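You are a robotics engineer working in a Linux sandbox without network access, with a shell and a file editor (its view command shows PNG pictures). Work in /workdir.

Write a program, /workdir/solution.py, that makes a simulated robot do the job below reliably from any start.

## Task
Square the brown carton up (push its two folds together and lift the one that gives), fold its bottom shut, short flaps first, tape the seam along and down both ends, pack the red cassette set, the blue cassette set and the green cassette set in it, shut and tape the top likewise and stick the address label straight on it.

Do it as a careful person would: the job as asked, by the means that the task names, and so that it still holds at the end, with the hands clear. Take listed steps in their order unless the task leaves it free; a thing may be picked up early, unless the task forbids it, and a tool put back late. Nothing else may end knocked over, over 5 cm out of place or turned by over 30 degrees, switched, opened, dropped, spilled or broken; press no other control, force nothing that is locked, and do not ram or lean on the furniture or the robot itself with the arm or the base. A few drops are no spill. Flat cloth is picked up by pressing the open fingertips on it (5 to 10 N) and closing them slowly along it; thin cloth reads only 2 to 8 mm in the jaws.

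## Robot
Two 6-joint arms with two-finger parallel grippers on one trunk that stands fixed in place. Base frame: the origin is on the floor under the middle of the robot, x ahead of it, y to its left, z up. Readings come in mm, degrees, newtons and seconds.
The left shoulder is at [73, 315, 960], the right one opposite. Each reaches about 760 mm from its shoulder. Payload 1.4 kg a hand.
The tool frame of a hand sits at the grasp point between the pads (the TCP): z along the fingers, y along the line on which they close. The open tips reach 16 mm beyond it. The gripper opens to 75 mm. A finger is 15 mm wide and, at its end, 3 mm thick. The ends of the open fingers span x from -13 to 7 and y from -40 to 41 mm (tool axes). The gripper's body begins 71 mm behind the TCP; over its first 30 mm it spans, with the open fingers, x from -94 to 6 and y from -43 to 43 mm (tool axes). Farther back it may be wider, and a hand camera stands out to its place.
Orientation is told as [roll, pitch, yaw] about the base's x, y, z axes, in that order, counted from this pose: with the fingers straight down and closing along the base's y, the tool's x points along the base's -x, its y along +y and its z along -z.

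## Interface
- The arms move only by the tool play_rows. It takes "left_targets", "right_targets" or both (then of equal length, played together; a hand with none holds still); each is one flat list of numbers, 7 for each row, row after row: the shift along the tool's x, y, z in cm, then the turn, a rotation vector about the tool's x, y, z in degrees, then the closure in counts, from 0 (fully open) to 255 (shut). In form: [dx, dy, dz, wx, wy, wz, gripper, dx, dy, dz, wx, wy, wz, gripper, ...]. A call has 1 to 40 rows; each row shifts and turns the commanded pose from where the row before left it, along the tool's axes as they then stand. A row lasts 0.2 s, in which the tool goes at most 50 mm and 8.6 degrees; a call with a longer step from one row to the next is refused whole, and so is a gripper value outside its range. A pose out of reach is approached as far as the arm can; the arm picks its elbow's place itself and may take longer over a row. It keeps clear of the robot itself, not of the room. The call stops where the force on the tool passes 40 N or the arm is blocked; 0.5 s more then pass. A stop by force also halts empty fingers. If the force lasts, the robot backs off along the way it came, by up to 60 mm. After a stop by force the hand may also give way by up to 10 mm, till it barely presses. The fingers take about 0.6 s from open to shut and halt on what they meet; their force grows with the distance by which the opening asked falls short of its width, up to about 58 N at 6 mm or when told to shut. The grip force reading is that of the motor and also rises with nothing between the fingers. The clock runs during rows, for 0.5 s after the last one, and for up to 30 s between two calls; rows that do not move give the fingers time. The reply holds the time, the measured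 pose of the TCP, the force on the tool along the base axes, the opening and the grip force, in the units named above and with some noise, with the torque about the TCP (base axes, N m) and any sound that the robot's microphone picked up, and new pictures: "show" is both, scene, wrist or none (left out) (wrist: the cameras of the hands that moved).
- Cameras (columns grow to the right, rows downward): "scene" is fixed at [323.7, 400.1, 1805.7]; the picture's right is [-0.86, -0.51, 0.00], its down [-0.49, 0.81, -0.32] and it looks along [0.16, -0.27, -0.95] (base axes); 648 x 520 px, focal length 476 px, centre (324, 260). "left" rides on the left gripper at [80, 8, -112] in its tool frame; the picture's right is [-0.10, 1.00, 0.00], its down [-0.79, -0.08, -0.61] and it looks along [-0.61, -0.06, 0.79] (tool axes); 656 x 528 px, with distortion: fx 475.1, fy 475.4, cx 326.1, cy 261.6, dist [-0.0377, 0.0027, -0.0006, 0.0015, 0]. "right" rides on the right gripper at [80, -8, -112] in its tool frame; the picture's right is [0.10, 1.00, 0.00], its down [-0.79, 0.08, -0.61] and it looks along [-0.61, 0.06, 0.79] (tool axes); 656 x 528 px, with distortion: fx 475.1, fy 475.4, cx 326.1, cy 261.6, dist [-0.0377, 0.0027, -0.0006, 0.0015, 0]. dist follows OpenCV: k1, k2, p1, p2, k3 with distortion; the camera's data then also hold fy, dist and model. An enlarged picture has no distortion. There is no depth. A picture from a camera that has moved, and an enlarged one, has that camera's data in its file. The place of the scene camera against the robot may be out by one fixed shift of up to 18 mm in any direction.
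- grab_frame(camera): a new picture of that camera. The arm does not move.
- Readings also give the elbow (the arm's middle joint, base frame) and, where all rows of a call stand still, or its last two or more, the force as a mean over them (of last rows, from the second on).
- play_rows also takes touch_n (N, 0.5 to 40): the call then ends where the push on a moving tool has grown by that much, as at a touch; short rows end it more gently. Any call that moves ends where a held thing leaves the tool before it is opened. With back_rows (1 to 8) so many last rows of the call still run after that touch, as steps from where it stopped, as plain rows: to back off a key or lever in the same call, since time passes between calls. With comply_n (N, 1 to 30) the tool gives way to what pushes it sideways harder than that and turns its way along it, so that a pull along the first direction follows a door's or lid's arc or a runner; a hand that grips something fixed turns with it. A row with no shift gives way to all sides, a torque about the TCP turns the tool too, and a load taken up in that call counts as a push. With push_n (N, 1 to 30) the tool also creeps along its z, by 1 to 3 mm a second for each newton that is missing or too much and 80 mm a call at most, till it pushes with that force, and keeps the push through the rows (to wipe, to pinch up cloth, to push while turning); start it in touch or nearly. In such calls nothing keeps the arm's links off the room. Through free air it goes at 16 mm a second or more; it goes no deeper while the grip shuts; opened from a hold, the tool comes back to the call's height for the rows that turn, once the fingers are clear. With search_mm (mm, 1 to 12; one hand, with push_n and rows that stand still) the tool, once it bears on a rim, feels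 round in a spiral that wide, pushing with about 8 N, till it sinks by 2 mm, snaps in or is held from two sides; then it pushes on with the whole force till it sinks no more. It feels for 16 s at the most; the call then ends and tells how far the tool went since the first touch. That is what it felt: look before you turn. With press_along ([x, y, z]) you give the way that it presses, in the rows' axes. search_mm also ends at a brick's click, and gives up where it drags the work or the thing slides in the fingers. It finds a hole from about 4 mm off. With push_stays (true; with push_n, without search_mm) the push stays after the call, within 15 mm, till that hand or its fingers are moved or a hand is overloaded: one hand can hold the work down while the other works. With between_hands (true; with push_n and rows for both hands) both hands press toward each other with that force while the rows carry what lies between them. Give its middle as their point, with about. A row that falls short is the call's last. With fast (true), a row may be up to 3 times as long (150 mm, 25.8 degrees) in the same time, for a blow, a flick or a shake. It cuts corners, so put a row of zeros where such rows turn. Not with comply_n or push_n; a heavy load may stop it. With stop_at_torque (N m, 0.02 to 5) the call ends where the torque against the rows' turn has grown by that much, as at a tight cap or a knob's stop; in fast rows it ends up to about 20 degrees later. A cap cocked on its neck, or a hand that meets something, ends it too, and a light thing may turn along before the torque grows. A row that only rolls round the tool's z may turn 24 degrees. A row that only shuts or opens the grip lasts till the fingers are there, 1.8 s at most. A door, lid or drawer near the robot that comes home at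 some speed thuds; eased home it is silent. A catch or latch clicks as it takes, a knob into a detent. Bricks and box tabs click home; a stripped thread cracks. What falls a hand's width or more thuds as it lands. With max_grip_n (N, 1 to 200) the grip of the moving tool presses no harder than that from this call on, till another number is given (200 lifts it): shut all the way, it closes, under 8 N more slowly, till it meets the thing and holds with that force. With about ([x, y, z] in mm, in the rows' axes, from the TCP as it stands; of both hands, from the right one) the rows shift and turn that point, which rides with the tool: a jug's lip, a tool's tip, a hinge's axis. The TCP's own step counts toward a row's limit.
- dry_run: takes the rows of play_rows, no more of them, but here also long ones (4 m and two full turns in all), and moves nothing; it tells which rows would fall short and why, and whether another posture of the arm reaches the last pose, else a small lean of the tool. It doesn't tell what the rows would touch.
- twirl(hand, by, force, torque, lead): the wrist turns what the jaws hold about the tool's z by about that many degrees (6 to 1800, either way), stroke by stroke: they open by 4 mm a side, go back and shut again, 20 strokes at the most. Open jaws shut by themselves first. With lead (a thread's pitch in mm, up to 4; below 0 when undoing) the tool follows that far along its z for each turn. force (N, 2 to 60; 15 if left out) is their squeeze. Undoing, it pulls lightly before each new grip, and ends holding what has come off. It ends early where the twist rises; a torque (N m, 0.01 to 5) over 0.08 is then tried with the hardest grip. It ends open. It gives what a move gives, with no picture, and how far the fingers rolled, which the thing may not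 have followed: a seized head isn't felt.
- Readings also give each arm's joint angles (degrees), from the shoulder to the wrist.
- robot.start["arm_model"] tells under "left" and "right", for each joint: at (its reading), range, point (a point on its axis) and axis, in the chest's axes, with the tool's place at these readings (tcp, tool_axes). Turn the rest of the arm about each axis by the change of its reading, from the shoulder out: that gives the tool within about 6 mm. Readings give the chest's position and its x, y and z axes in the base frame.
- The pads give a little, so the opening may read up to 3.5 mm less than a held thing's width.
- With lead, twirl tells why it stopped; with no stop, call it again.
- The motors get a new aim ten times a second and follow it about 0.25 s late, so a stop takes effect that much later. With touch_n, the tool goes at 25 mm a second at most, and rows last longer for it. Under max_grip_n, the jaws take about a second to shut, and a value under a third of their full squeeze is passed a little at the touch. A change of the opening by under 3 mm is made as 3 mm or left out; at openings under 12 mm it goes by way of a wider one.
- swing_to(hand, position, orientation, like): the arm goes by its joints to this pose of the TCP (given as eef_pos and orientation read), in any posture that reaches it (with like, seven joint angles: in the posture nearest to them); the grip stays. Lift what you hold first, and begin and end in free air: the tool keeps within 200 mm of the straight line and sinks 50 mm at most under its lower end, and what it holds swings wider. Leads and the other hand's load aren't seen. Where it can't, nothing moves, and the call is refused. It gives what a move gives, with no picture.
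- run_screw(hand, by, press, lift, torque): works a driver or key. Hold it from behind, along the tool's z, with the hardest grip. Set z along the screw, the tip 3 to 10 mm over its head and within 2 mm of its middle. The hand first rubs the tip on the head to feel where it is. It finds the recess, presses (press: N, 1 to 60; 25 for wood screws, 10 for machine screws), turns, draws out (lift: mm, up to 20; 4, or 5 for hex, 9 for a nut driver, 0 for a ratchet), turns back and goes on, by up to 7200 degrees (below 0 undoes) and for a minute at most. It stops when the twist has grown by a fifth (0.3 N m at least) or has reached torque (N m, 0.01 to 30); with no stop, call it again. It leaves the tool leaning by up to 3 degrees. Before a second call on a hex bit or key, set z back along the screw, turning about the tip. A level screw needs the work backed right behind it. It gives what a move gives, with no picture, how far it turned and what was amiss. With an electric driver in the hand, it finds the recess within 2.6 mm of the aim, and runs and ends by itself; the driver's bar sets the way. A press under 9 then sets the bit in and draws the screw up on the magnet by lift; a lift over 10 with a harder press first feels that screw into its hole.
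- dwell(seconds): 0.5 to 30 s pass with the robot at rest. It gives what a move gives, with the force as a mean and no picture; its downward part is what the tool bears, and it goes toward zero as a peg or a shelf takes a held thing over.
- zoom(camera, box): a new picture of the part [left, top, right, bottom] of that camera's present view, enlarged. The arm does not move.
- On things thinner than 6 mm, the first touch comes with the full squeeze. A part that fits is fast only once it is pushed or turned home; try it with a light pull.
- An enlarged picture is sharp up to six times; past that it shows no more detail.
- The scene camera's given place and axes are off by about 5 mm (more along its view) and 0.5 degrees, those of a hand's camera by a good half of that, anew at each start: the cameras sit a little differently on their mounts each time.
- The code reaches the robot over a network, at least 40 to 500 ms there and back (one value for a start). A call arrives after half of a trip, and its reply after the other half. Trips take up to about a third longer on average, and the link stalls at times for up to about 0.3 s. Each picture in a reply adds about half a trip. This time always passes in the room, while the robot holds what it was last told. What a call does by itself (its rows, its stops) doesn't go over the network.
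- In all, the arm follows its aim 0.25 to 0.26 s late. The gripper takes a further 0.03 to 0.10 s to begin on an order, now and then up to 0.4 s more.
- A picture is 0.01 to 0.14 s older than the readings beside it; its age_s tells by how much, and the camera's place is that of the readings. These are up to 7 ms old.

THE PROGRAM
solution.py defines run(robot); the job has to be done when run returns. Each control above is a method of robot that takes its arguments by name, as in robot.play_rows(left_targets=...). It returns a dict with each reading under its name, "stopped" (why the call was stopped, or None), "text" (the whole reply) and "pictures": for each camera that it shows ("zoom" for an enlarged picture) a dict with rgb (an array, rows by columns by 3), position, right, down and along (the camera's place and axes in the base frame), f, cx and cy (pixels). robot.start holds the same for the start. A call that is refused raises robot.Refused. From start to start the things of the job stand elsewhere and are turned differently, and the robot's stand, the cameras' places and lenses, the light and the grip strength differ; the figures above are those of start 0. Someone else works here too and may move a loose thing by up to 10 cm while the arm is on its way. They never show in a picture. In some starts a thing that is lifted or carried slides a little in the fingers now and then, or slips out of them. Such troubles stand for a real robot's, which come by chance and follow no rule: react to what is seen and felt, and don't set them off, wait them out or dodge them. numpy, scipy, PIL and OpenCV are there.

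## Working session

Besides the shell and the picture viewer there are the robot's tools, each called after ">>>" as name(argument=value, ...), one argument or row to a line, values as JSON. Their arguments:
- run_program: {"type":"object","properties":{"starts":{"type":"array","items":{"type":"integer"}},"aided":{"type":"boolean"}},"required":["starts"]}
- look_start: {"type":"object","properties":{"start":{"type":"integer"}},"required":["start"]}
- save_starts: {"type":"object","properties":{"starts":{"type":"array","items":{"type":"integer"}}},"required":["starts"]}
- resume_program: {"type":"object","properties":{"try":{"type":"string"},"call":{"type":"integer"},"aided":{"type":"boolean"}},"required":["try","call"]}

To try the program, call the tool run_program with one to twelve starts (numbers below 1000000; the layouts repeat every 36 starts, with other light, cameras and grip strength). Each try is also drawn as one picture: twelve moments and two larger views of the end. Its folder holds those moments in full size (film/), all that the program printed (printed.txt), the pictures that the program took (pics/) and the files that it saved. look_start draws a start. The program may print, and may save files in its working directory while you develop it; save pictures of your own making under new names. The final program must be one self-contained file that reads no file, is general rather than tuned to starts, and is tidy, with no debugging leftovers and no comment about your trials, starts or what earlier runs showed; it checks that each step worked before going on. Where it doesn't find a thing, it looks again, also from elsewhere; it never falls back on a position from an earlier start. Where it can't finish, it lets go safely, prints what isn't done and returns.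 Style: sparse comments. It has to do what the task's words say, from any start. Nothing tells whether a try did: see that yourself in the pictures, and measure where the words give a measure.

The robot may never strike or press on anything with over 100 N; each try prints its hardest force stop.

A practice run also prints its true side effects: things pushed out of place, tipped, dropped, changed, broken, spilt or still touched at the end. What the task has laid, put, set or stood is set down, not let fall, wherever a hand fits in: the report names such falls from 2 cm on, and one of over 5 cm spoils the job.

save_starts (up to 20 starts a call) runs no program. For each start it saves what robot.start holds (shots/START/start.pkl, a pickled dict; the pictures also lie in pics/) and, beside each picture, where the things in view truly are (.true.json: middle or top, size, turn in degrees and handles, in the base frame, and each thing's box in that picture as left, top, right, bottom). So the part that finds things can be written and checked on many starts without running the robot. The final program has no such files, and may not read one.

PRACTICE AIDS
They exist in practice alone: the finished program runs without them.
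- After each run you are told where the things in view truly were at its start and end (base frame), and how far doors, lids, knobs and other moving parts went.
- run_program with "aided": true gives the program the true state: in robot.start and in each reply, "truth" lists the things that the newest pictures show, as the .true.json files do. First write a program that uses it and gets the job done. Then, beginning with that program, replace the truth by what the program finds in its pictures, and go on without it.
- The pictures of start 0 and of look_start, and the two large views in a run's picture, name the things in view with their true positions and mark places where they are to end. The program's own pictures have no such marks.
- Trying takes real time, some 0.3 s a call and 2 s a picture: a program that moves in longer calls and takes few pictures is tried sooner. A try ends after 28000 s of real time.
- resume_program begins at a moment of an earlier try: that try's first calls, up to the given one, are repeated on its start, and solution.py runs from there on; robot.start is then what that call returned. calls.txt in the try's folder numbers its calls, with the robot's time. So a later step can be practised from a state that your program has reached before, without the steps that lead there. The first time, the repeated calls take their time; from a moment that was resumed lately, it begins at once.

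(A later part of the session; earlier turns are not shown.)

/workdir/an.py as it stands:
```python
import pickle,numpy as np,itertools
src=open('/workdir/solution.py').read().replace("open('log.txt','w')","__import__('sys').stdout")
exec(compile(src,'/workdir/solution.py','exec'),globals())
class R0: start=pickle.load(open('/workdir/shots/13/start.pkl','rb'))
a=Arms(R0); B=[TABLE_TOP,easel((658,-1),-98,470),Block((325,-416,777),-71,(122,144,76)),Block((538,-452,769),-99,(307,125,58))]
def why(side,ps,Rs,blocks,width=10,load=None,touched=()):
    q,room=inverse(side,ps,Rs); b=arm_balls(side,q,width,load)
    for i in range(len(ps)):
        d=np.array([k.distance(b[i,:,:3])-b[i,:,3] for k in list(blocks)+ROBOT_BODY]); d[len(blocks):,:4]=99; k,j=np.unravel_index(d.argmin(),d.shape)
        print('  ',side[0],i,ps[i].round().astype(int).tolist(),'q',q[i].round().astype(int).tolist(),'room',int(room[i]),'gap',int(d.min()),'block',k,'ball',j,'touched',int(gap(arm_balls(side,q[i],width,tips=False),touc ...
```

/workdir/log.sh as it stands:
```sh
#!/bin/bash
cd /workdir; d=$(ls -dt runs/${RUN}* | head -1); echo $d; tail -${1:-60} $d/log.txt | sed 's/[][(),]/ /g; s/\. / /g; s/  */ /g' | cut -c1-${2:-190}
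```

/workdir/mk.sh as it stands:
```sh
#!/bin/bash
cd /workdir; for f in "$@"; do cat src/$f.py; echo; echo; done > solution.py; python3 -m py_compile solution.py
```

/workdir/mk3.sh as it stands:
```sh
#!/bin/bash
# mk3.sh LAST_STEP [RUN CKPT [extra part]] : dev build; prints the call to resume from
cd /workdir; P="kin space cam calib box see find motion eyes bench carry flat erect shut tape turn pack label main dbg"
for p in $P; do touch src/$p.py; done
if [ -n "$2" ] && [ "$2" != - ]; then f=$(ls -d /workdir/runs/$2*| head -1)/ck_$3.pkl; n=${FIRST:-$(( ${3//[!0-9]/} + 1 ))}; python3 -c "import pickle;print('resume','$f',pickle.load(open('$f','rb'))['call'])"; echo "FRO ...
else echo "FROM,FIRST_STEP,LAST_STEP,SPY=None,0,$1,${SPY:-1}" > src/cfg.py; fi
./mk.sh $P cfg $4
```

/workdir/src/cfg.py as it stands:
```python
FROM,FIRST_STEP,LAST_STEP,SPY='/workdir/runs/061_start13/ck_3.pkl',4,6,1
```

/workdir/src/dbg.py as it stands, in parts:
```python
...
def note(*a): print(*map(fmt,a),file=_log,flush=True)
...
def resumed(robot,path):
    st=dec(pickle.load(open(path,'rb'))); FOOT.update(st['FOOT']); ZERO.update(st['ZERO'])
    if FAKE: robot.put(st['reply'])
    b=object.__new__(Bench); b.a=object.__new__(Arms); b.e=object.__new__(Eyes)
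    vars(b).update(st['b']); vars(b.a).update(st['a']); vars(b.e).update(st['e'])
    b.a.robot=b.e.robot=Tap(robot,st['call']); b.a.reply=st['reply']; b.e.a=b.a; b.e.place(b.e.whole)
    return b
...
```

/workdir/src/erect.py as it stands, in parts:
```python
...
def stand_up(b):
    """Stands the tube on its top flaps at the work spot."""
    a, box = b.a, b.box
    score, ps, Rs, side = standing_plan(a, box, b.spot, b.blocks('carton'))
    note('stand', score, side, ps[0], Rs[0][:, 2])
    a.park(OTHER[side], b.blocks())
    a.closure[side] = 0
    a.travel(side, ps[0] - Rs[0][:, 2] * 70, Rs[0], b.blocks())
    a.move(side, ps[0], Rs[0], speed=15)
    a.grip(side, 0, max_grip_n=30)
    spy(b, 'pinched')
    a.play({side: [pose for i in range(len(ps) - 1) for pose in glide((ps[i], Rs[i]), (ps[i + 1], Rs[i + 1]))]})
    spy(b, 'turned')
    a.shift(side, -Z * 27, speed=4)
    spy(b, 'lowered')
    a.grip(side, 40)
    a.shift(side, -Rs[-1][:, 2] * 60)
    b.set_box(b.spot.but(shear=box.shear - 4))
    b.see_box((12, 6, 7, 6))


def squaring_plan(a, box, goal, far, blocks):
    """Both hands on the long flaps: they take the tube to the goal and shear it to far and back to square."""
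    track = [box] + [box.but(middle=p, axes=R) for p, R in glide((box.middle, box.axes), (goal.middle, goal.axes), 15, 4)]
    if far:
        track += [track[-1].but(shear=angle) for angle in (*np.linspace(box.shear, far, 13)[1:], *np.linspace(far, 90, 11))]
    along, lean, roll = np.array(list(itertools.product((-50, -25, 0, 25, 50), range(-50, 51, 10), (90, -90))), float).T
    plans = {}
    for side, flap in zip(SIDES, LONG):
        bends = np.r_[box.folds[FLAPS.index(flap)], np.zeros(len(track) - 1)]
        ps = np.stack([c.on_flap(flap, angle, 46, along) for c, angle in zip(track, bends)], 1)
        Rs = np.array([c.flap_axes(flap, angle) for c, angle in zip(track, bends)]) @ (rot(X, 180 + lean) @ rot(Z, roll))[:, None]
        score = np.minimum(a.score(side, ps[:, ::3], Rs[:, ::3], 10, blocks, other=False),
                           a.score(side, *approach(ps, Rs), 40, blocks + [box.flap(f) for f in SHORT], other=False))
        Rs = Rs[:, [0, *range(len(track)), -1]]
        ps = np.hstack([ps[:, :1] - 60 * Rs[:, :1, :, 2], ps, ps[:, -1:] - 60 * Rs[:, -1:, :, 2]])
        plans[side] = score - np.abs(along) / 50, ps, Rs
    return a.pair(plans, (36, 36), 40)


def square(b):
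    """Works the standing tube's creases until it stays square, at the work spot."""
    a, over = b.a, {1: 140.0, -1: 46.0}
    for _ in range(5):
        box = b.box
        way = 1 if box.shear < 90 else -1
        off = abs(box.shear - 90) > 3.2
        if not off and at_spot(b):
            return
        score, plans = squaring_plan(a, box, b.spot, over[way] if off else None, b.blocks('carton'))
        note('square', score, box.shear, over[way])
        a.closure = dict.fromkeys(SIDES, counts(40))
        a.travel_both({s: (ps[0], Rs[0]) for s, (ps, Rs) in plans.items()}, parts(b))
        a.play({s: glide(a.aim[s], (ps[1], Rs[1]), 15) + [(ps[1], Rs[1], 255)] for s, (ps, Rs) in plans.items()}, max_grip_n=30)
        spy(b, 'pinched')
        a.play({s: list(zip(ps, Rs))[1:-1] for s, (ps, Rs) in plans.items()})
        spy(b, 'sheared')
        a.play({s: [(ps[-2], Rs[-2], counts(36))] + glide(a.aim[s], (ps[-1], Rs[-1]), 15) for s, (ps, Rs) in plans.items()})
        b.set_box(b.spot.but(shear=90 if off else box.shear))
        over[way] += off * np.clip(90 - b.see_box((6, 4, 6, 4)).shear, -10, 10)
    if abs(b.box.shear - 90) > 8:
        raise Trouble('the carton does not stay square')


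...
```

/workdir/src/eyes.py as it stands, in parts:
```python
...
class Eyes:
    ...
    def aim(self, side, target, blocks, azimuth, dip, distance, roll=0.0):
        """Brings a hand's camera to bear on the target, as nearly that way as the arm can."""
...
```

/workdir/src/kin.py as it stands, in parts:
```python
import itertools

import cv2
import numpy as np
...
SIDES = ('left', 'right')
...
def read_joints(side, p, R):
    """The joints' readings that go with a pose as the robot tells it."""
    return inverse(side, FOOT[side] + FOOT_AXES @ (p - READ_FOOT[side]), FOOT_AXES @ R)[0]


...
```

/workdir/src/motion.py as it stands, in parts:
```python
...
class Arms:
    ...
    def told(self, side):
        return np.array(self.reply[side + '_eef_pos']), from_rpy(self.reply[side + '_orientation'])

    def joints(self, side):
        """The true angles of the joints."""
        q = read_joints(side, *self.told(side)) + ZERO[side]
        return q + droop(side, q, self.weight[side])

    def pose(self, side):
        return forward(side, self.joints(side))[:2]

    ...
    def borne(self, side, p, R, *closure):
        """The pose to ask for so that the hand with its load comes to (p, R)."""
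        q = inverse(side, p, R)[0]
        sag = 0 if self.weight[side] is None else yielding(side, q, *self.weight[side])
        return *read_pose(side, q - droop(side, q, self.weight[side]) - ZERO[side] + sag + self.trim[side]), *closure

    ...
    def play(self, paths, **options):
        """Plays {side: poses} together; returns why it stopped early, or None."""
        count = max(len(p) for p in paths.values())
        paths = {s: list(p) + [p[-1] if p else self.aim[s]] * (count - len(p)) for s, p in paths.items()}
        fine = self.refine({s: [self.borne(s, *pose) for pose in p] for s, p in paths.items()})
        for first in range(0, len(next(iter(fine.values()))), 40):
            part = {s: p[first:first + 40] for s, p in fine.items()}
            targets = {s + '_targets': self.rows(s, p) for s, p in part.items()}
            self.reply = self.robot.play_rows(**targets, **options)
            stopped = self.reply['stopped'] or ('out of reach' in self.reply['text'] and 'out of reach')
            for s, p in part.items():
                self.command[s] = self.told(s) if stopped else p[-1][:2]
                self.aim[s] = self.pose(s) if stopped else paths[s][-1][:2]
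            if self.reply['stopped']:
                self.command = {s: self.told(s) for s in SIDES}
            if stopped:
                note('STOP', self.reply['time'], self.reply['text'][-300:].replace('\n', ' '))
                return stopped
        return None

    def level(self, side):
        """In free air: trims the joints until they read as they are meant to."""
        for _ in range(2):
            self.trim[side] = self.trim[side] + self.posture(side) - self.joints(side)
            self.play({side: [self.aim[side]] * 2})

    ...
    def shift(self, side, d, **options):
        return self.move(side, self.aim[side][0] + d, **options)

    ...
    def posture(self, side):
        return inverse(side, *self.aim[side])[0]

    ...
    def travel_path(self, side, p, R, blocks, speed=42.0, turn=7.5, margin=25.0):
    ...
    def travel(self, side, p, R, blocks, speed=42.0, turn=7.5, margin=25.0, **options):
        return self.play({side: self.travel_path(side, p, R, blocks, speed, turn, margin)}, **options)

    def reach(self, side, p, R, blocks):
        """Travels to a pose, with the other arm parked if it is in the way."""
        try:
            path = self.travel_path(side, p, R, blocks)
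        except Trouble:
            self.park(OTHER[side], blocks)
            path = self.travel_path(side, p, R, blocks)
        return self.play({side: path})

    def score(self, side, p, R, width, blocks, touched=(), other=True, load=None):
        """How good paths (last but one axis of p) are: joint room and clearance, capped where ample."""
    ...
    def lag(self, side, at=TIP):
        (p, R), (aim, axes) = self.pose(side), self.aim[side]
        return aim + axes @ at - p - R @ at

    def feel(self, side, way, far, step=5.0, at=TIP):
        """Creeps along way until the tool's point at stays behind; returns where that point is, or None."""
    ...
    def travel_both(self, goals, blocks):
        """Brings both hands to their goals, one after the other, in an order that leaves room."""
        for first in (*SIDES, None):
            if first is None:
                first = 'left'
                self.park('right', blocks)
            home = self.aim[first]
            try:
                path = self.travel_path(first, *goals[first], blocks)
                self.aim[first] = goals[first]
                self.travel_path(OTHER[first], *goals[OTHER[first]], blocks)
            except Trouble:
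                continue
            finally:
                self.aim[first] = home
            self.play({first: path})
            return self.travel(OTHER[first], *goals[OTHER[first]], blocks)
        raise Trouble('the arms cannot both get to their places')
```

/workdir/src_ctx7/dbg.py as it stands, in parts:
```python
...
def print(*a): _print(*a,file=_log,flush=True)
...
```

>>> resume_program(
  try="061_start13",
  call=240,
  aided=true,
)

```text
start 13: the program ran to its end; ended at 599 s after 147 calls; force stops 0; side effects: none; picture: runs/062_start13/film.png
truly, at the start (base frame, mm): brown carton middle [487.0, 71.0, 742.0], turned -88.0 degrees; cassette set middle [334.0, 405.0, 776.0], turned -81.0 degrees; brown carton inside top [444.0, 70.0, 813.0], turned -88.0 degrees; cassette set middle [346.0, 212.0, 776.0], turned 174.0 degrees; cassette set middle [508.0, 344.0, 776.0], turned -116.0 degrees; address label middle [305.0, -424.0, 815.0], turned -71.0 degrees; brown carton back bottom flap middle [408.0, -72.0, 751.0], turned to 0.0 degrees (shut 90.0, open 0.0); brown carton front bottom flap middle [403.0, 68.0, 742.0], turned to 0.0 degrees (shut 90.0, open 0.0); brown carton left bottom flap middle [406.0, 98.0, 748.0], turned to 0.0 degrees (shut 90.0, open 0.0); brown carton back wall middle [492.0, -68.0, 751.0], turned to 178.0 degrees (shut 90.0, open 0.0); brown carton left wall middle [485.0, 102.0, 748.0], turned to 2.0 degrees (shut 90.0, open 0.0); brown carton back top flap middle [576.0, -65.0, 751.0], turned to 0.0 degrees (shut 90.0, open 0.0); brown carton front top flap middle [570.0, 75.0, 742.0], turned to 0.0 degrees (shut 90.0, open 0.0); brown carton left top flap middle [565.0, 105.0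, 748.0], turned to 0.0 degrees (shut 90.0, open 0.0); label feeder middle [330.0, -416.0, 777.0], turned -71.0 degrees
truly, at the end (base frame, mm): brown carton middle [454.0, -62.0, 859.0], turned -50.0 degrees; cassette set middle [334.0, 405.0, 776.0], turned -81.0 degrees; brown carton inside top [509.0, -15.0, 901.0], turned -50.0 degrees; cassette set middle [352.0, 530.0, 776.0], turned -180.0 degrees; cassette set middle [479.0, 456.0, 776.0], turned -90.0 degrees; address label middle [305.0, -424.0, 815.0], turned -71.0 degrees; brown carton left bottom flap middle [454.0, 47.0, 939.0], turned to -0.5 degrees (shut 90.0, open 0.0); brown carton front bottom flap middle [456.0, -61.0, 943.0], turned to 2.8 degrees (shut 90.0, open 0.0); brown carton left wall middle [454.0, 47.0, 859.0], turned to 74.3 degrees (shut 90.0, open 0.0); brown carton right bottom flap middle [576.0, -91.0, 932.0], turned to 35.3 degrees (shut 90.0, open 0.0); brown carton left top flap middle [454.0, 47.0, 779.0], turned to -1.3 degrees (shut 90.0, open 0.0); brown carton back bottom flap middle [591.0, 4.0, 942.0], turned to -13.4 degrees (shut 90.0, open 0.0); brown carton front top flap middle [455.0, -62.0, 775.0], turned to 0.6 degrees (shut 90.0, open 0.0); brown carton right wall middle [585.0, -109.0, 859.0], turned to 74.3 degrees (shut 90.0, open 0.0); brown carton back wall middle [585.0, -1.0, 859.0], turned to 105.7 degrees (shut 90.0, open 0.0)
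truly, parts that move: brown carton back bottom flap turns from 90 (shut) to 0 (open) degrees: 0 at the start, -31.9 to 0.6 on the way, -13.4 at the end; brown carton front bottom flap turns from 90 (shut) to 0 (open) degrees: 0 at the start, -3.6 to 14.7 on the way, 2.8 at the end; brown carton left bottom flap turns from 90 (shut) to 0 (open) degrees: 0 at the start, -2.6 to 6.9 on the way, -0.5 at the end; brown carton back wall turns from 90 (shut) to 0 (open) degrees: 178 at the start, 64.5 to 178 on the way, 105.7 at the end; brown carton left wall turns from 90 (shut) to 0 (open) degrees: 2 at the start, 2 to 115.6 on the way, 74.3 at the end; brown carton back top flap turns from 90 (shut) to 0 (open) degrees: 0 at the start, -3.5 to 3.3 on the way, 1.6 at the end; brown carton front top flap turns from 90 (shut) to 0 (open) degrees: 0 at the start, -1.3 to 15.8 on the way, 0.6 at the end; brown carton left top flap turns from 90 (shut) to 0 (open) degrees: 0 at the start, -4.8 to 0 on the way, -1.3 at the end
```

```bash
cd /workdir && RUN=062 ./log.sh 48 190
```

```text
runs/062_start13
square 6.2 52.5 140.0
 #262 pinched W 56.5 Bb:-2 490 -65.5 859 -39.0 90 l 7 -3 11 -1 1 2 2.8 r 4 2 1 -2 -1 0 2.8 
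 #264 sheared W 95.3 Bb:-2 Lb:-3 Ft:4 491.5 -73 863.5 -40.0 88 l 3 -1 7 -1 2 1 2.8 r -3 2 -3 3 0 5 2.8 
 seen 464.9 -47.2 859 -25.6 82.9 -1.4 1.1 -3.2 -1.5 | W 82.9 Bb:-2 Lb:-2 Ft:1 474 -42 859 -25.0 90 
square 14.5 82.9 147.1
 #276 pinched W 77.5 Bb:-4 Fb:-3 Lb:-2 Ft:1 480.5 -48 859 -26.0 90 l 8 -1 12 0 0 0 2.8 r 2 0 0 0 0 0 2.8 
 #278 sheared W 87.1 Fb:-1 Lb:-2 Ft:2 480.5 -66 861.5 -40.0 90 l 5 -3 10 -2 1 1 2.8 r -4 3 -3 3 0 3 2.8 
 seen 453.3 -44.5 859 -36.2 79.9 -2 -0.2 -2.5 -2.6 | W 81.6 Fb:-1 Lb:-2 Ft:1 461.5 -40.5 859 -35.0 90 
square 14.0 79.9 157.1
 #290 pinched W 76.0 Bb:-2 Fb:-4 Lb:-2 Ft:1 468.5 -48.5 859 -35.0 90 l 3 2 6 -1 -1 5 3.1 r 2 1 0 1 0 2 2.8 
 #292 sheared W 87.1 Lb:-1 Bt:1 Ft:1 472.5 -65 859 -39.0 90 l 6 1 6 -4 2 5 3.1 r 4 1 0 0 0 0 2.8 
 seen 455.9 -68.4 859 -37.1 83.6 -1.9 -3.9 -4.1 -1.2 | W 85.0 Bb:-2 Lb:-1 Bt:1 Ft:1 464.5 -64 859 -37.0 90 
square 14.0 83.6 163.5
 #304 pinched W 80.8 Bb:-4 Fb:-2 Lb:-2 Ft:2 473.5 -73 859 -37.0 90 l 8 -1 12 -1 1 0 2.8 r 3 0 1 0 0 1 2.8 
 #306 sheared W 90.3 Fb:-1 Lb:-2 Rb:-1 Ft:4 484 -69.5 862 -40.0 90 l 6 -1 10 -1 1 2 2.8 r -3 4 -3 3 1 4 2.8 
 seen 458.5 -55 859 -39.6 85.0 -2.8 0.1 -2.5 -2.6 | W 86.2 Fb:-1 Lb:-2 Rb:-1 Ft:1 466.5 -51 859 -39.0 90 
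square 13.9 85.0 168.5
 #318 pinched W 81.3 Bb:-2 Fb:-3 Lb:-2 Rb:-1 Ft:1 475.5 -60.5 859 -39.0 90 l 7 0 11 1 0 5 2.8 r 2 1 0 -1 0 0 2.8 
 #320 sheared W 89.1 Fb:-1 Lb:-2 Rb:-2 Ft:2 480.5 -67.5 861 -40.0 90 l 7 -2 10 -1 1 1 2.8 r -1 2 -3 2 0 3 2.8 
 seen 455.9 -43.2 859 -32.8 85.6 -3.4 -1.3 -2.5 -2.2 | W 87.6 Fb:-1 Lb:-2 Rb:-1 Ft:1 463.5 -38.5 859 -32.0 90 
== checkpoint 5 call 328 t 509.9 cpu 16.3
>> 6 fold the bottom shut
straddle 8.8 -0.59 0 -0.81 -0 1 0 0.81 -0 -0.59 
 #332 ready W 87.6 Fb:-1 Lb:-2 Rb:-1 Ft:1 463.5 -38.5 859 -32.0 90 l 10 -7 18 -1 1 1 74.9 r 5 0 -4 0 0 1 74.9 
 #334 short W 79.3 Bb:-3 Fb:-1 Lb:4 Rb:30 Ft:1 464.5 -46.5 861 -24.0 89 l 24 -14 33 -6 4 -1 74.9 r -21 8 -7 5 -4 0 74.9 
 #336 short W 62.0 Bb:-18 Fb:-1 Lb:2 Rb:36 Bt:-4 Ft:16 Lt:-5 480 -69 857.5 -12.0 89 l 14 24 -6 -14 9 19 74.9 r -45 11 -14 8 -7 3 74.9 
right 40.4 -7.5 63.7 left -70.1 -29.6 33.4 
 #338 straddled W 61.8 Bb:-32 Fb:-1 Lb:2 Rb:53 Bt:-4 Ft:16 Lt:-5 481 -69.5 857.5 -12.0 89 l 13 25 -6 -11 5 16 74.9 r -44 11 -25 3 -5 22 74.9 
first 9.4 -82.6 74.2 103.9 -0.17 -0.04 -0.98 0 1 -0.04 0.98 -0.01 -0.17 
 #345 first W 75.8 Bb:-25 Fb:-1 Lb:4 Rb:64 Ft:13 Lt:-1 476.5 -48.5 858 -19.0 89 l 3 -18 3 0 5 4 0.0 r -40 10 -19 4 -5 14 74.9 
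 #349 first W 73.6 Bb:-13 Fb:-1 Lb:2 Rb:35 Bt:-1 Ft:4 Lt:-1 453.5 -78.5 859 -26.0 90 l 8 -4 15 0 -1 -1 0.0 r 1 3 -1 -1 0 -2 74.9 
second 13.8 0.37 -0.64 -0.67 -0.87 -0.5 0 -0.33 0.58 -0.74 
 #352 second W 73.3 Bb:-13 Fb:3 Rb:35 Bt:2 Lt:-1 514.5 -43 859 -44.0 90 l 9 -6 16 0 1 0 0.0 r 5 2 0 -2 -1 -1 0.0 
 #358 second W 74.2 Bb:-13 Fb:3 Rb:35 Bt:2 Lt:-1 518.5 -33.5 859 -49.0 90 l 9 -4 17 1 -1 -1 22.0 r 3 2 -1 0 0 1 0.0 
Traceback most recent call last :
 File "solution.py" line 1938 in run
 note '>>' i name ; step b ; save b i 
 ~~~~^^^
 File "solution.py" line 1769 in shut
 b.see_box 6 4 1 6 
 ~~~~~~~~~^^^^^^^^^^^^^^
 File "solution.py" line 1156 in see_box
 self.set_box self.search 'carton' lambda views: self.find_box views loose self.box.middle sides 
 ~~~~~~~~~~~^^^^^^^^^^^^^^^^^^^^^^^^^^^^^^^^^^^^^^^^^^^^^^^^^^^^^^^^^^^^^^^^^^^^^^^^^^^^^
 File "solution.py" line 1140 in search
 raise Trouble f'the {name} is not to be seen' 
<run_path>.Trouble: the carton is not to be seen
```

```bash
cd /workdir && cat > t7.py <<'E'
from an import *
np.set_printoptions(precision=2)
for f in ('060_start13/ck_2','061_start13/ck_3','062_start13/ck_4','062_start13/ck_5'):
    b=resumed(R0,f'/workdir/runs/{f}.pkl'); a=b.a
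    print(f,a.trim,a.weight)
    for s in SIDES: print('  ',s,a.posture(s),a.posture(s)-a.joints(s),read_joints(s,*a.command[s])-read_joints(s,*a.told(s)),a.lag(s))
E
python3 t7.py; head -12 runs/062*/log.txt | cut -c1-200
```

```text
060_start13/ck_2 {'left': array([0., 0., 0., 0., 0., 0.]), 'right': array([0., 0., 0., 0., 0., 0.])} {'left': None, 'right': None}
   left [27.91 11.49 90.6  64.6  85.83 -9.61] [ 0.4  -0.25 -0.05  0.32 -0.09  0.1 ] [ 0.4  -0.25 -0.05  0.32 -0.09  0.1 ] [-2.46 -1.85  1.53]
   right [32.06 16.43 84.96 65.25 85.88 -9.27] [ 0.05 -0.26 -0.06  0.2  -0.22 -0.47] [ 0.05 -0.25 -0.06  0.2  -0.22 -0.47] [-0.88  0.27  1.78]
061_start13/ck_3 {'left': array([ 0.07, -0.36,  0.34, -0.33, -0.18,  0.12]), 'right': array([-0.15, -0.62,  0.57,  0.11, -0.41, -0.63])} {'left': None, 'right': None}
   left [12.54 18.5  85.63 68.49 65.17  9.62] [ 0.1   0.35 -0.65  0.54  0.36  0.38] [ 0.16 -0.01 -0.31  0.21  0.18  0.5 ] [0.51 0.05 0.45]
   right [30.94 17.68 82.56 66.41 85.91 -9.19] [ 0.27  0.84 -1.05  0.09  0.3   0.22] [ 0.12  0.21 -0.48  0.2  -0.11 -0.42] [ 3.07  2.94 -0.17]
062_start13/ck_4 {'left': array([ 0.07, -0.36,  0.34, -0.33, -0.18,  0.12]), 'right': array([-0.15, -0.62,  0.57,  0.11, -0.41, -0.63])} {'left': None, 'right': None}
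   left [ 65.65  10.96  78.12  74.75 123.54 -26.45] [-0.63  2.38 -6.33  3.71  0.6  -0.9 ] [-0.57  2.01 -5.99  3.38  0.43 -0.78] [ 7.66 -3.57 16.87]
   right [29.55 -4.77 86.62 78.52 90.49 -6.92] [ 0.05  0.75 -0.88  0.27  0.4  -0.03] [-0.1   0.12 -0.31  0.38 -0.01 -0.66] [2.77 0.37 0.82]
062_start13/ck_5 {'left': array([ 0.07, -0.36,  0.34, -0.33, -0.18,  0.12]), 'right': array([-0.15, -0.62,  0.57,  0.11, -0.41, -0.63])} {'left': None, 'right': None}
   left [19.68 10.33 82.65 70.16 59.14 27.51] [ 0.03  2.73 -7.27  4.66 -0.33  0.47] [ 0.1   2.37 -6.92  4.34 -0.51  0.59] [ 7.69 -4.22 18.6 ]
   right [ 30.22   0.26  82.27  79.28  92.33 -17.26] [ 0.1   0.91 -1.17  0.38  0.24  0.08] [-0.05  0.28 -0.6   0.49 -0.17 -0.55] [2.91 1.49 1.13]
>> 4 stand it up
stand 10.0 left [403.8  23.7 895.7] [ 0.55 -0.79 -0.27]
  #245 pinched W 53.3 Bb:-13 Ft:4 ([506.   62.  812.5]) ((-91.0 9)) (l (-1 1 -7) (0 0 0) 2.8) (r (2 -1 3) (0 0 0) 0.0)
  #247 turned W 57.2 Bb:-2 Ft:1 ([470.  -47.  863.5]) ((-40.0 87)) (l (2 -1 3) (2 -1 0) 2.8) (r (2 -1 3) (0 0 0) 0.0)
  #249 lowered W 52.8 Ft:1 ([477.5 -51.  859. ]) ((-40.0 90)) (l (-7 5 -16) (-1 2 9) 2.8) (r (2 -1 3) (1 0 1) 0.0)
STOP 354.6 _opening: 0.0 right_grasp_force: 44.0 right_joint angles: [-40.6, -6.0, 0.0, 88.7, 71.5, 88.4, -0.6] right_elbow: [54.1, -294.9, 1223.0] left joints allow a turn about the tool's z of: [110
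  seen [467.1 -56.1 859. ] -39.8 52.5 [-2.2  1.2 -2.7 -0.2] | W 52.9 Ft:1 ([478.5 -51.  859. ]) ((-40.0 90))
== checkpoint 4 call 258 t 364.4 cpu 2.2
>> 5 square it
square 6.2 52.5 140.0
  #262 pinched W 56.5 Bb:-2 ([490.  -65.5 859. ]) ((-39.0 90)) (l (7 -3 11) (-1 1 2) 2.8) (r (4 2 1) (-2 -1 0) 2.8)
  #264 sheared W 95.3 Bb:-2 Lb:-3 Ft:4 ([491.5 -73.  863.5]) ((-40.0 88)) (l (3 -1 7) (-1 2 1) 2.8) (r (-3 2 -3) (3 0 5) 2.8)
```

```bash
cd /workdir && grep STOP runs/062*/log.txt; sed -n 243,256p runs/062*/calls.txt; grep -h STOP runs/0[45]*/log.txt | cut -c1-330 | tail -8
```

```text
STOP 354.6 _opening: 0.0 right_grasp_force: 44.0 right_joint angles: [-40.6, -6.0, 0.0, 88.7, 71.5, 88.4, -0.6] right_elbow: [54.1, -294.9, 1223.0] left joints allow a turn about the tool's z of: [110.0, -120.0] chest position: [-0.0, -0.0, 960.0] chest axes: [[1.0, 0.0, 0.0], [0.0, 1.0, 0.0], [0.0, 0.0, 1.0]]
243 339.7 s play_rows
244 343.3 s play_rows
245 343.4 s zoom
246 350.9 s play_rows
247 351.0 s zoom
248 353.0 s play_rows
249 353.1 s zoom
250 354.6 s play_rows
251 355.8 s play_rows
252 358.9 s play_rows
253 362.0 s play_rows
254 363.1 s dwell
255 363.2 s grab_frame
256 364.4 s dwell
STOP 260.4 st position: [-0.1, 0.1, 959.9] chest axes: [[1.0, 0.0, 0.0003], [0.0, 1.0, 0.0], [-0.0003, 0.0, 1.0]] stops so far: 1, the hardest at 48 N stopped in row 3 (right hand): the force on the tool passed its limit at 48 N (the readings are from after the stop); the commanded pose is now the measured one
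STOP 258.5 tion: [-0.2, 0.1, 960.0] chest axes: [[1.0, 0.0, 0.0002], [0.0, 1.0, -0.0001], [-0.0002, 0.0001, 1.0]] stops so far: 1, the hardest at 48 N stopped in row 5 (right hand): the force on the tool passed its limit at 48 N (the readings are from after the stop); the commanded pose is now the measured one
STOP 160.6  1114.0] left joints allow a turn about the tool's z of: [100.0, -150.0] chest position: [0.1, -0.1, 960.0] chest axes: [[1.0, 0.0, -0.0001], [0.0, 1.0, 0.0001], [0.0001, -0.0001, 1.0]] heard: thud stopped in row 7 (left hand): the held thing left the tool; the commanded pose is now the measured one
STOP 182.6 7 right_grasp_force: 57.3 right_joint angles: [-2.9, 54.5, 0.0, 53.1, 74.7, 105.2, -83.7] right_elbow: [295.1, -312.1, 1113.1] left joints allow a turn about the tool's z of: [0.0, -90.0] chest position: [0.1, -0.1, 960.0] chest axes: [[1.0, 0.0, -0.0001], [0.0, 1.0, 0.0001], [0.0001, -0.0001, 1.0]]
STOP 115.3 , 1070.9] left joints allow a turn about the tool's z of: [50.0, -180.0] chest position: [0.3, -0.4, 960.0] chest axes: [[1.0, 0.0, -0.0001], [0.0, 1.0, 0.0001], [0.0001, -0.0001, 1.0]] heard: thud stopped in row 6 (left hand): the held thing left the tool; the commanded pose is now the measured one
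STOP 95.0 t of reach, approached as far as the arm can: row 2 (row 2: joint 4 at its end (1 is at the shoulder); short by 8.0 mm and 0.0 degrees) right joints allow a turn about the tool's z of: [140.0, -100.0] chest position: [-0.0, -0.0, 960.0] chest axes: [[1.0, 0.0, 0.0], [0.0, 1.0, 0.0], [0.0, 0.0, 1.0]]
```

```bash
cd /workdir && python3 - <<'E'
s=open('src/motion.py').read()
a=s.index("            stopped = self.reply['stopped'] or"); z=s.index("    def level(")
s=s[:a]+'''            short = re.findall(r'short by ([\\d.]+) mm and ([\\d.]+) degrees', self.reply['text'])
            stopped = self.reply['stopped'] or (any(float(far) > 6 or float(turn) > 3 for far, turn in short) and 'out of reach')
            for s, p in part.items():
                self.command[s] = self.told(s) if stopped else p[-1][:2]
                self.aim[s] = self.pose(s) if stopped else paths[s][-1][:2]
            if self.reply['stopped']:
                self.command = {s: self.told(s) for s in SIDES}
            if 'out of reach' in self.reply['text']: note('REACH', self.reply['text'].partition('out of reach')[2][:260].replace('\\n', ' '))
            if stopped:
                note('STOP', self.reply['time'], self.reply['stopped'])
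                return stopped
        return None

    def follow(self, side, path, **options):
        """Plays a path through free air, and makes up for it if the arm then stands off its aim."""
        self.trim[side] = np.zeros(6)
        stopped = self.play({side: path}, **options)
        if not stopped and np.abs(self.posture(side) - self.joints(side)).max() > (1.6 if self.weight[side] is None else 4):
            note('resync', side, self.posture(side) - self.joints(side))
            self.command[side] = self.borne(side, *self.pose(side))
            stopped = self.play({side: path[-1:] * 2})
        return stopped

'''+s[z:]
s=s.replace("return self.play({side: self.travel_path(side, p, R, blocks, speed, turn, margin)}, **options)","return self.follow(side, self.travel_path(side, p, R, blocks, speed, turn, margin), **options)")
s=s.replace("        return self.play({side: path})\n\n    def score","        return self.follow(side, path)\n\n    def score")
s=s.replace("            self.play({first: path})\n","            self.follow(first, path)\n")
open('src/motion.py','w').write(s)
s=open('src/kin.py').read()
s=s.replace("import itertools\n","import itertools\nimport re\n")
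open('src/kin.py','w').write(s)
s=open('src/erect.py').read()
s=s.replace("(*np.linspace(box.shear, far, 13)[1:], *np.linspace(far, 90, 11))","(*np.linspace(box.shear, far, 13)[1:], *[far] * 12, *np.linspace(far, 90, 11))")
s=s.replace("off = abs(box.shear - 90) > 3.2","off = abs(box.shear - 90) > 4.5")
s=s.replace("    a.shift(side, -Z * 27, speed=4)\n","    a.shift(side, -Z * (a.pose(side)[0] - ps[-1] + 24)[2], speed=4)\n")
open('src/erect.py','w').write(s)
E
grep -h -o "out of reach.\{0,300\}" runs/*/printed.txt | cut -c1-250 | sort | uniq | head -8;  ./mk3.sh 6 061 3; OMP_NUM_THREADS=1 python3 fake.py 13 | tail -12
```

```text
resume /workdir/runs/061_start13/ck_3.pkl 240
>> 4 stand it up
stand 10.0 left [403.8  23.7 895.7] [ 0.55 -0.79 -0.27]
>> 5 square it
square 7.4 56.7 140.0
>> 6 fold the bottom shut
straddle 8.7 [[-0.59 -0.   -0.81] [-0.    1.   -0.  ] [ 0.81  0.   -0.59]]
right [  0.3 -28.9  37.5] left [-73.7   0.3  26. ]
first 9.4 [-75.  72. 104.] [[-0.17  0.   -0.98] [-0.    1.    0.  ] [ 0.98 -0.   -0.17]]
second 12.5 [[ 0.37 -0.64 -0.67] [-0.87 -0.5   0.  ] [-0.33  0.58 -0.74]]

13 ok 4s cpu 422s sim 0 !!
```

```bash
cd /workdir && python3 - <<'E'
s=open('src/erect.py').read()
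s=s.replace("    a.shift(side, -Z * (a.pose(side)[0] - ps[-1] + 24)[2], speed=4)\n","    a.shift(side, -Z * 6, speed=3)\n    a.feel(side, -Z, 30)\n")
open('src/erect.py','w').write(s)
E
./mk3.sh 6 061 3
```

```text
resume /workdir/runs/061_start13/ck_3.pkl 240
```

>>> resume_program(
  try="061_start13",
  call=240,
  aided=true,
)

```text
start 13: the program ran to its end; ended at 484 s after 92 calls; force stops 0; side effects: none; picture: runs/063_start13/film.png
truly, at the start (base frame, mm): brown carton middle [487.0, 71.0, 742.0], turned -88.0 degrees; cassette set middle [334.0, 405.0, 776.0], turned -81.0 degrees; brown carton inside top [444.0, 70.0, 813.0], turned -88.0 degrees; cassette set middle [346.0, 212.0, 776.0], turned 174.0 degrees; cassette set middle [508.0, 344.0, 776.0], turned -116.0 degrees; address label middle [305.0, -424.0, 815.0], turned -71.0 degrees; brown carton back bottom flap middle [408.0, -72.0, 751.0], turned to 0.0 degrees (shut 90.0, open 0.0); brown carton front bottom flap middle [403.0, 68.0, 742.0], turned to 0.0 degrees (shut 90.0, open 0.0); brown carton left bottom flap middle [406.0, 98.0, 748.0], turned to 0.0 degrees (shut 90.0, open 0.0); brown carton back wall middle [492.0, -68.0, 751.0], turned to 178.0 degrees (shut 90.0, open 0.0); brown carton left wall middle [485.0, 102.0, 748.0], turned to 2.0 degrees (shut 90.0, open 0.0); brown carton back top flap middle [576.0, -65.0, 751.0], turned to 0.0 degrees (shut 90.0, open 0.0); brown carton front top flap middle [570.0, 75.0, 742.0], turned to 0.0 degrees (shut 90.0, open 0.0); brown carton left top flap middle [565.0, 105.0, 748.0], turned to 0.0 degrees (shut 90.0, open 0.0); label feeder middle [330.0, -416.0, 777.0], turned -71.0 degrees
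truly, at the end (base frame, mm): brown carton middle [453.0, -59.0, 859.0], turned -51.0 degrees; cassette set middle [334.0, 405.0, 776.0], turned -81.0 degrees; brown carton inside top [509.0, -14.0, 901.0], turned -51.0 degrees; cassette set middle [352.0, 530.0, 776.0], turned -180.0 degrees; cassette set middle [479.0, 456.0, 776.0], turned -90.0 degrees; address label middle [305.0, -424.0, 815.0], turned -71.0 degrees; brown carton front bottom flap middle [464.0, -51.0, 940.0], turned to 22.9 degrees (shut 90.0, open 0.0); brown carton left bottom flap middle [467.0, 37.0, 907.0], turned to 83.7 degrees (shut 90.0, open 0.0); brown carton left wall middle [445.0, 65.0, 859.0], turned to 89.8 degrees (shut 90.0, open 0.0); brown carton back bottom flap middle [551.0, 20.0, 938.0], turned to 29.0 degrees (shut 90.0, open 0.0); brown carton right bottom flap middle [550.0, -66.0, 907.0], turned to 84.0 degrees (shut 90.0, open 0.0); brown carton left top flap middle [445.0, 65.0, 779.0], turned to -0.1 degrees (shut 90.0, open 0.0); label feeder middle [330.0, -416.0, 777.0], turned -71.0 degrees; brown carton front top flap middle [452.0, -60.0, 775.0], turned to -1.4 degrees (shut 90.0, open 0.0); brown carton back wall middle [565.0, 31.0, 859.0], turned to 90.2 degrees (shut 90.0, open 0.0); brown carton right wall middle [573.0, -94.0, 859.0], turned to 89.8 degrees (shut 90.0, open 0.0)
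truly, parts that move: brown carton back bottom flap turns from 90 (shut) to 0 (open) degrees: 0 at the start, -12.5 to 55.1 on the way, 29 at the end; brown carton front bottom flap turns from 90 (shut) to 0 (open) degrees: 0 at the start, -1.3 to 47 on the way, 22.9 at the end; brown carton left bottom flap turns from 90 (shut) to 0 (open) degrees: 0 at the start, 0 to 104.2 on the way, 83.7 at the end; brown carton back wall turns from 90 (shut) to 0 (open) degrees: 178 at the start, 88 to 178 on the way, 90.2 at the end; brown carton left wall turns from 90 (shut) to 0 (open) degrees: 2 at the start, 2 to 92 on the way, 89.8 at the end; brown carton back top flap turns from 90 (shut) to 0 (open) degrees: 0 at the start, 0 to 3.8 on the way, 1.5 at the end; brown carton front top flap turns from 90 (shut) to 0 (open) degrees: 0 at the start, -1.4 to 3.9 on the way, -1.4 at the end; brown carton left top flap turns from 90 (shut) to 0 (open) degrees: 0 at the start, -0.1 to 0 on the way, -0.1 at the end
```

```bash
cd /workdir && RUN=063 ./log.sh 48 190
```

```text
runs/063_start13
>> 4 stand it up
stand 10.0 left 403.8 23.7 895.7 0.55 -0.79 -0.27 
 #245 pinched W 50.5 Bb:-12 Ft:4 505.5 65 812 -91.0 10 l -1 2 -5 0 0 0 2.8 r 0 0 2 1 0 0 0.0 
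 #247 turned W 54.8 Bb:-1 Ft:1 469 -43.5 862.5 -40.0 88 l 1 -2 5 1 -1 0 2.8 r 0 0 2 2 0 0 0.0 
 #250 lowered W 51.5 Ft:1 472 -44.5 859 -40.0 90 l -2 0 -1 1 0 3 2.8 r 0 0 2 0 0 0 0.0 
 seen 461.4 -49.8 859 -39.5 51.1 -1.6 1 -3 -0.4 | W 51.5 Ft:1 472 -44.5 859 -40.0 90 
== checkpoint 4 call 259 t 364.0 cpu 1.9
>> 5 square it
square 6.2 51.1 140.0
 #263 pinched W 54.6 Bb:-3 Ft:1 469.5 -42.5 860 -40.0 89 l 0 -2 1 0 0 1 2.8 r 1 1 1 0 0 0 2.8 
 #265 sheared W 92.0 Bb:-1 Ft:2 470 -52.5 861.5 -40.0 88 l -1 0 -1 -1 1 0 2.8 r 0 -2 1 2 1 0 2.8 
 seen 464.1 -55.6 859 -40.6 88.0 -1.5 2.5 -3.2 -1 | W 90.7 Bb:-1 Ft:2 472 -52 859 -40.0 90 
== checkpoint 5 call 273 t 395.6 cpu 4.8
>> 6 fold the bottom shut
straddle 9.4 -0.59 0 -0.81 0 1 -0 0.81 -0 -0.59 
 #277 ready W 90.7 Bb:-1 Ft:2 472 -52 859 -40.0 90 l 2 -2 2 -1 0 0 74.9 r 1 1 -1 0 0 1 74.9 
 #279 short W 88.1 Bb:-1 Lb:34 Rb:31 Ft:1 473.5 -52 859 -39.0 90 l 6 -5 5 -4 4 2 74.9 r -19 9 -4 4 -3 0 74.9 
 #281 short W 87.2 Bb:-1 Lb:103 Rb:62 471.5 -49.5 859 -39.0 90 l -11 9 -17 0 0 5 74.9 r -12 2 -4 0 -2 2 74.9 
right 6 -20 42.5 left -58.7 -1.1 42.4 
 #283 straddled W 87.3 Bb:-1 Lb:104 Rb:101 471 -49.5 859 -39.0 90 l -11 9 -15 1 -1 4 74.9 r -9 1 -4 3 0 4 74.9 
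first 8.9 -79.5 75.1 103.9 -0.17 -0.06 -0.98 -0 1 -0.06 0.98 -0.01 -0.17 
 #290 first W 87.1 Bb:47 Fb:-1 Lb:84 Rb:102 Ft:2 470.5 -50 859 -40.0 90 l -2 0 -11 -3 4 4 3.1 r -7 2 -3 0 -3 1 74.9 
 #294 first W 87.3 Bb:55 Fb:-1 Lb:85 Rb:89 Ft:2 470 -50 859 -40.0 90 l -2 -1 -10 1 -1 2 2.8 r 0 0 1 -1 -1 0 74.9 
second 13.2 0.37 -0.64 -0.67 -0.87 -0.5 0 -0.33 0.58 -0.74 
 #297 second W 88.9 Bb:55 Fb:47 Lb:87 Rb:88 Bt:2 Ft:1 473 -49.5 859 -40.0 90 l -5 -9 -10 2 5 2 2.8 r 9 5 0 -3 -4 6 0.0 
 #303 second W 89.8 Bb:29 Fb:23 Lb:84 Rb:84 Bt:2 Ft:-1 506.5 -18.5 859 -49.0 90 l -1 0 -1 1 0 -1 22.0 r 1 0 -1 0 0 1 0.0 
Traceback most recent call last :
 File "solution.py" line 1952 in run
 note '>>' i name ; step b ; save b i 
 ~~~~^^^
 File "solution.py" line 1783 in shut
 b.see_box 6 4 1 6 
 ~~~~~~~~~^^^^^^^^^^^^^^
 File "solution.py" line 1169 in see_box
 self.set_box self.search 'carton' lambda views: self.find_box views loose self.box.middle sides 
 ~~~~~~~~~~~^^^^^^^^^^^^^^^^^^^^^^^^^^^^^^^^^^^^^^^^^^^^^^^^^^^^^^^^^^^^^^^^^^^^^^^^^^^^^
 File "solution.py" line 1153 in search
 raise Trouble f'the {name} is not to be seen' 
<run_path>.Trouble: the carton is not to be seen
```

```bash
cd /workdir && grep -n "def take_up_gun" -A8 -r src src_ctx5 src_ctx7 | head -14; grep -n "def gun_true" -A8 -r src src_ctx5 src_ctx7 | head -10; ls runs | grep -E "04[89]|05[01]"; sed -n 1,60p runs/051*/log.txt | cut -c1-170 | head -70
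```

```text
src/tape_old.py:22:def take_up_gun(a, grip):
src/tape_old.py-23-    a.load['right'] = np.column_stack([(GUN_BALLS[:, :3] - grip[0]) @ grip[1], GUN_BALLS[:, 3]])
src/tape_old.py-24-    a.weight['right'] = Z * 4.5, (vec(-120, 38, -3) - grip[0]) @ grip[1]
--
src_ctx5/tape.py:22:def take_up_gun(a, grip):
src_ctx5/tape.py-23-    a.load['right'] = np.column_stack([(GUN_BALLS[:, :3] - grip[0]) @ grip[1], GUN_BALLS[:, 3]])
src_ctx5/tape.py-24-    a.weight['right'] = Z * 4.5, (vec(-120, 38, -3) - grip[0]) @ grip[1]
--
src_ctx7/tape.py:22:def take_up_gun(a, grip):
src_ctx7/tape.py-23-    a.load['right'] = np.column_stack([(GUN_BALLS[:, :3] - grip[0]) @ grip[1], GUN_BALLS[:, 3]])
src_ctx7/tape.py-24-    a.weight['right'] = Z * 4.5, (vec(-120, 38, -3) - grip[0]) @ grip[1]
src_ctx5/dbg.py:101:def gun_true(a,g):
src_ctx5/dbg.py-102-    t=[t for t in a.reply.get('truth',[]) if t['name']=='red tape gun']
src_ctx5/dbg.py-103-    p,G=gun_now(a,g)
src_ctx5/dbg.py-104-    if not t: return p
src_ctx5/dbg.py-105-    d=t[0]['tilt']-np.degrees(np.arccos(G[2,2])); G=rot(np.cross(Z,G[:,2]),d)@G; MEMO['gt']=t[0]['tilt'],round(d,1)
src_ctx5/dbg.py-106-    return np.array(t[0]['centre'])+G@vec(142,-51,0)
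src_ctx5/dbg.py-107-def gst(a,box,g,tag=''):
src_ctx5/dbg.py-108-    p,G=gun_now(a,g); L=box.axes.T@G; loc=lambda p:((p-box.middle)@box.axes-vec(0,0,49.5)).round().astype(int).tolist()
src_ctx5/dbg.py-109-    print(tag,'roller',loc(p),'true',loc(gun_true(a,g)),'tilt',round(float(np.degrees(np.arctan2(-L[2,0],L[0,0])))),'axis',L[:,2].round(2).tolist(),'F',a.force('right')@box.axes,'L',a.force('left')@box.axes,a.reply['stopped'] or '')
--
048_start13
049_start13
050_start13
051_start13
((135, 0, 80), (0, 0)) true [134, -5, 1] t 80 (92, np.float64(-2.0)) off [-6, 5, 19] F [1.5 1.3 0.9]  
((130, -60, 80), (0, 0)) true [130, -3, -54] t 80 (93, np.float64(-1.3)) off [-6, 4, 18] F [ 0.5 -0.8  1.2]  
((116, -60, 80), (-5, 0)) true [119, -2, -59] t 80 (93, np.float64(-1.4)) off [-10, 6, 19] F [ 3.9 -1.4 -0.2]  
((116, -40, 80), (-5, 1.3)) true [119, 1, -37] t 79 (93, np.float64(-2.0)) off [-10, 6, 20] F [ 4.3 -0.8 -1.2] heard: rip 
((116, -20, 80), (-5, 1.3)) true [119, 1, -17] t 79 (93, np.float64(-2.0)) off [-10, 7, 20] F [ 4.7  0.6 -1.1] heard: rip 
((116, -4, 80), (-5, 1.3)) true [111, 9, 6] t 80 (94, np.float64(-2.0)) off [-10, 5, 19] F [5.  1.9 4.2] heard: rip 
((119, -2, 80), (0, 0)) true [115, 7, 5] t 80 (94, np.float64(-1.2)) off [-6, 2, 18] F [-0.6 -1.4  0.1]  
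((117, 16, 78), (0, 0)) true [115, 2, 17] t 78 (93, np.float64(-1.9)) off [-7, 5, 20] F [ 0.5 -0.8 -0.7]  
((98, 17, 75), (0, 0)) true [94, -3, 16] t 76 (92, np.float64(-2.3)) off [-7, 7, 21] F [1.7 2.  0.8]  
((98, 12, 75), (0, -6)) true [91, -5, 12] t 76 (92, np.float64(-1.4)) off [-7, 5, 17] F [0.1 0.2 7.6]  
((75, 12, 72), (-1.5, -6)) true [68, -2, 12] t 73 (92, np.float64(-2.2)) off [-9, 7, 16] F [1.9 0.7 7.7] heard: rip 
-20 37.981333293569335 15.0 20.123055235826783 [-0.1 -0.6 -0.8] [-0.1 -0.8  0.6]
20 34.283628290596184 15.0 18.693201520061933 [ 0.1 -0.8 -0.6] [-0.4 -0.6  0.7]
touch [-21.7  60.   55.4]
[-0.1  3.1 -2. ] [ 2.2 -1.   2.4]
[-0.2  5.3 -5.2] [-0.9 -1.9  7.9]
((50, 12, 62), (-1.5, -6)) true [44, -2, 12] t 63 (92, np.float64(-2.5)) off [-11, 8, 17] F [0.6 1.6 6.8] heard: rip 
((20, 12, 55), (-1.5, -6)) true [17, -2, 12] t 56 (92, np.float64(-2.3)) off [-12, 8, 16] F [-0.1  1.2  7.7] heard: rip 
((-10, 12, 50), (-1.5, -6)) true [-15, -2, 11] t 51 (92, np.float64(-2.3)) off [-12, 8, 16] F [0.3 1.4 6.3] heard: rip 
((-40, 12, 45), (-1.5, -6)) true [-45, -6, 9] t 46 (91, np.float64(-2.8)) off [-13, 9, 15] F [1.  1.  6.2] heard: rip 
((-70, 12, 40), (-1.5, -6)) true [-75, -3, 9] t 42 (91, np.float64(-3.0)) off [-14, 9, 13] F [ 0.5 -2.2  4.7] heard: rip 
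((-100, 12, 35), (-1.5, -6)) true [-107, -3, 7] t 37 (91, np.float64(-2.8)) off [-14, 8, 13] F [ 1.9 -1.1  4.3] heard: rip 
((-102, 16, 35), (0, 0)) true [-106, -1, 14] t 37 (92, np.float64(-2.9)) off [-13, 7, 14] F [ 0.6 -0.5  0.6]  
((-121, 15, 35), (0, 0)) true [-125, -3, 15] t 37 (92, np.float64(-2.8)) off [-13, 7, 14] F [ 0.7 -1.7  0.3]  
((-121, -6, 32), (0, 0)) true [-126, 1, -2] t 34 (93, np.float64(-2.5)) off [-12, 7, 13] F [-0.6  0.   0.8]  
((-116, -6, 32), (5, 0)) true [-100, -15, 6] t 30 (91, np.float64(-2.8)) off [-11, 7, 12] F [-1.2  1.1  1.5]  
((-116, -25, 25), (5, -1.3)) true [-89, -21, 4] t 20 (90, np.float64(-2.7)) off [-13, 4, 9] F [-0.1  1.1  6.1]  
((-116, -45, 25), (5, -1.3)) true [-85, -22, 2] t 16 (90, np.float64(-2.7)) off [-11, 4, 7] F [-1.1  0.8 10.6]  
((-116, -60, 25), (5, -1.3)) true [-82, -23, -1] t 14 (90, np.float64(-2.7)) off [-10, 4, 5] F [-2.1  0.4 13.2]  
((-116, -75, 25), (5, -1.3)) true [-79, -23, -3] t 11 (89, np.float64(-3.5)) off [-10, 4, 3] F [-2.8 -0.3 15.7]  
((-120, -70, 25), (0, 0)) true [-82, -19, -4] t 13 (90, np.float64(-3.7)) off [-14, 5, 4] F [ 1.4 -0.6 14.2]  
((-118, -70, 45), (0, 0)) true [-76, 3, 1] t 34 (96, np.float64(-4.1)) off [-14, 11, 8] F [ 0.3 -1.5 14. ] heard: rip 
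((-135, -30, 45), (0, 0)) true [-112, 3, 4] t 40 (94, np.float64(-3.9)) off [-15, 11, 10] F [ 1.1 -0.4  7.4] heard: rip 
((-135, 40, 55), (0, 0)) true [-141, 0, 33] t 56 (92, np.float64(-3.1)) off [-11, 11, 18] F [ 0.5  0.1 -0.5]  
((-135, 90, 55), (0, 0)) true [-136, 0, 84] t 56 (92, np.float64(-3.2)) off [-13, 12, 23] F [ 0.6 -1.2 -2. ]  
watch (-37, 20, 250, 8)
```

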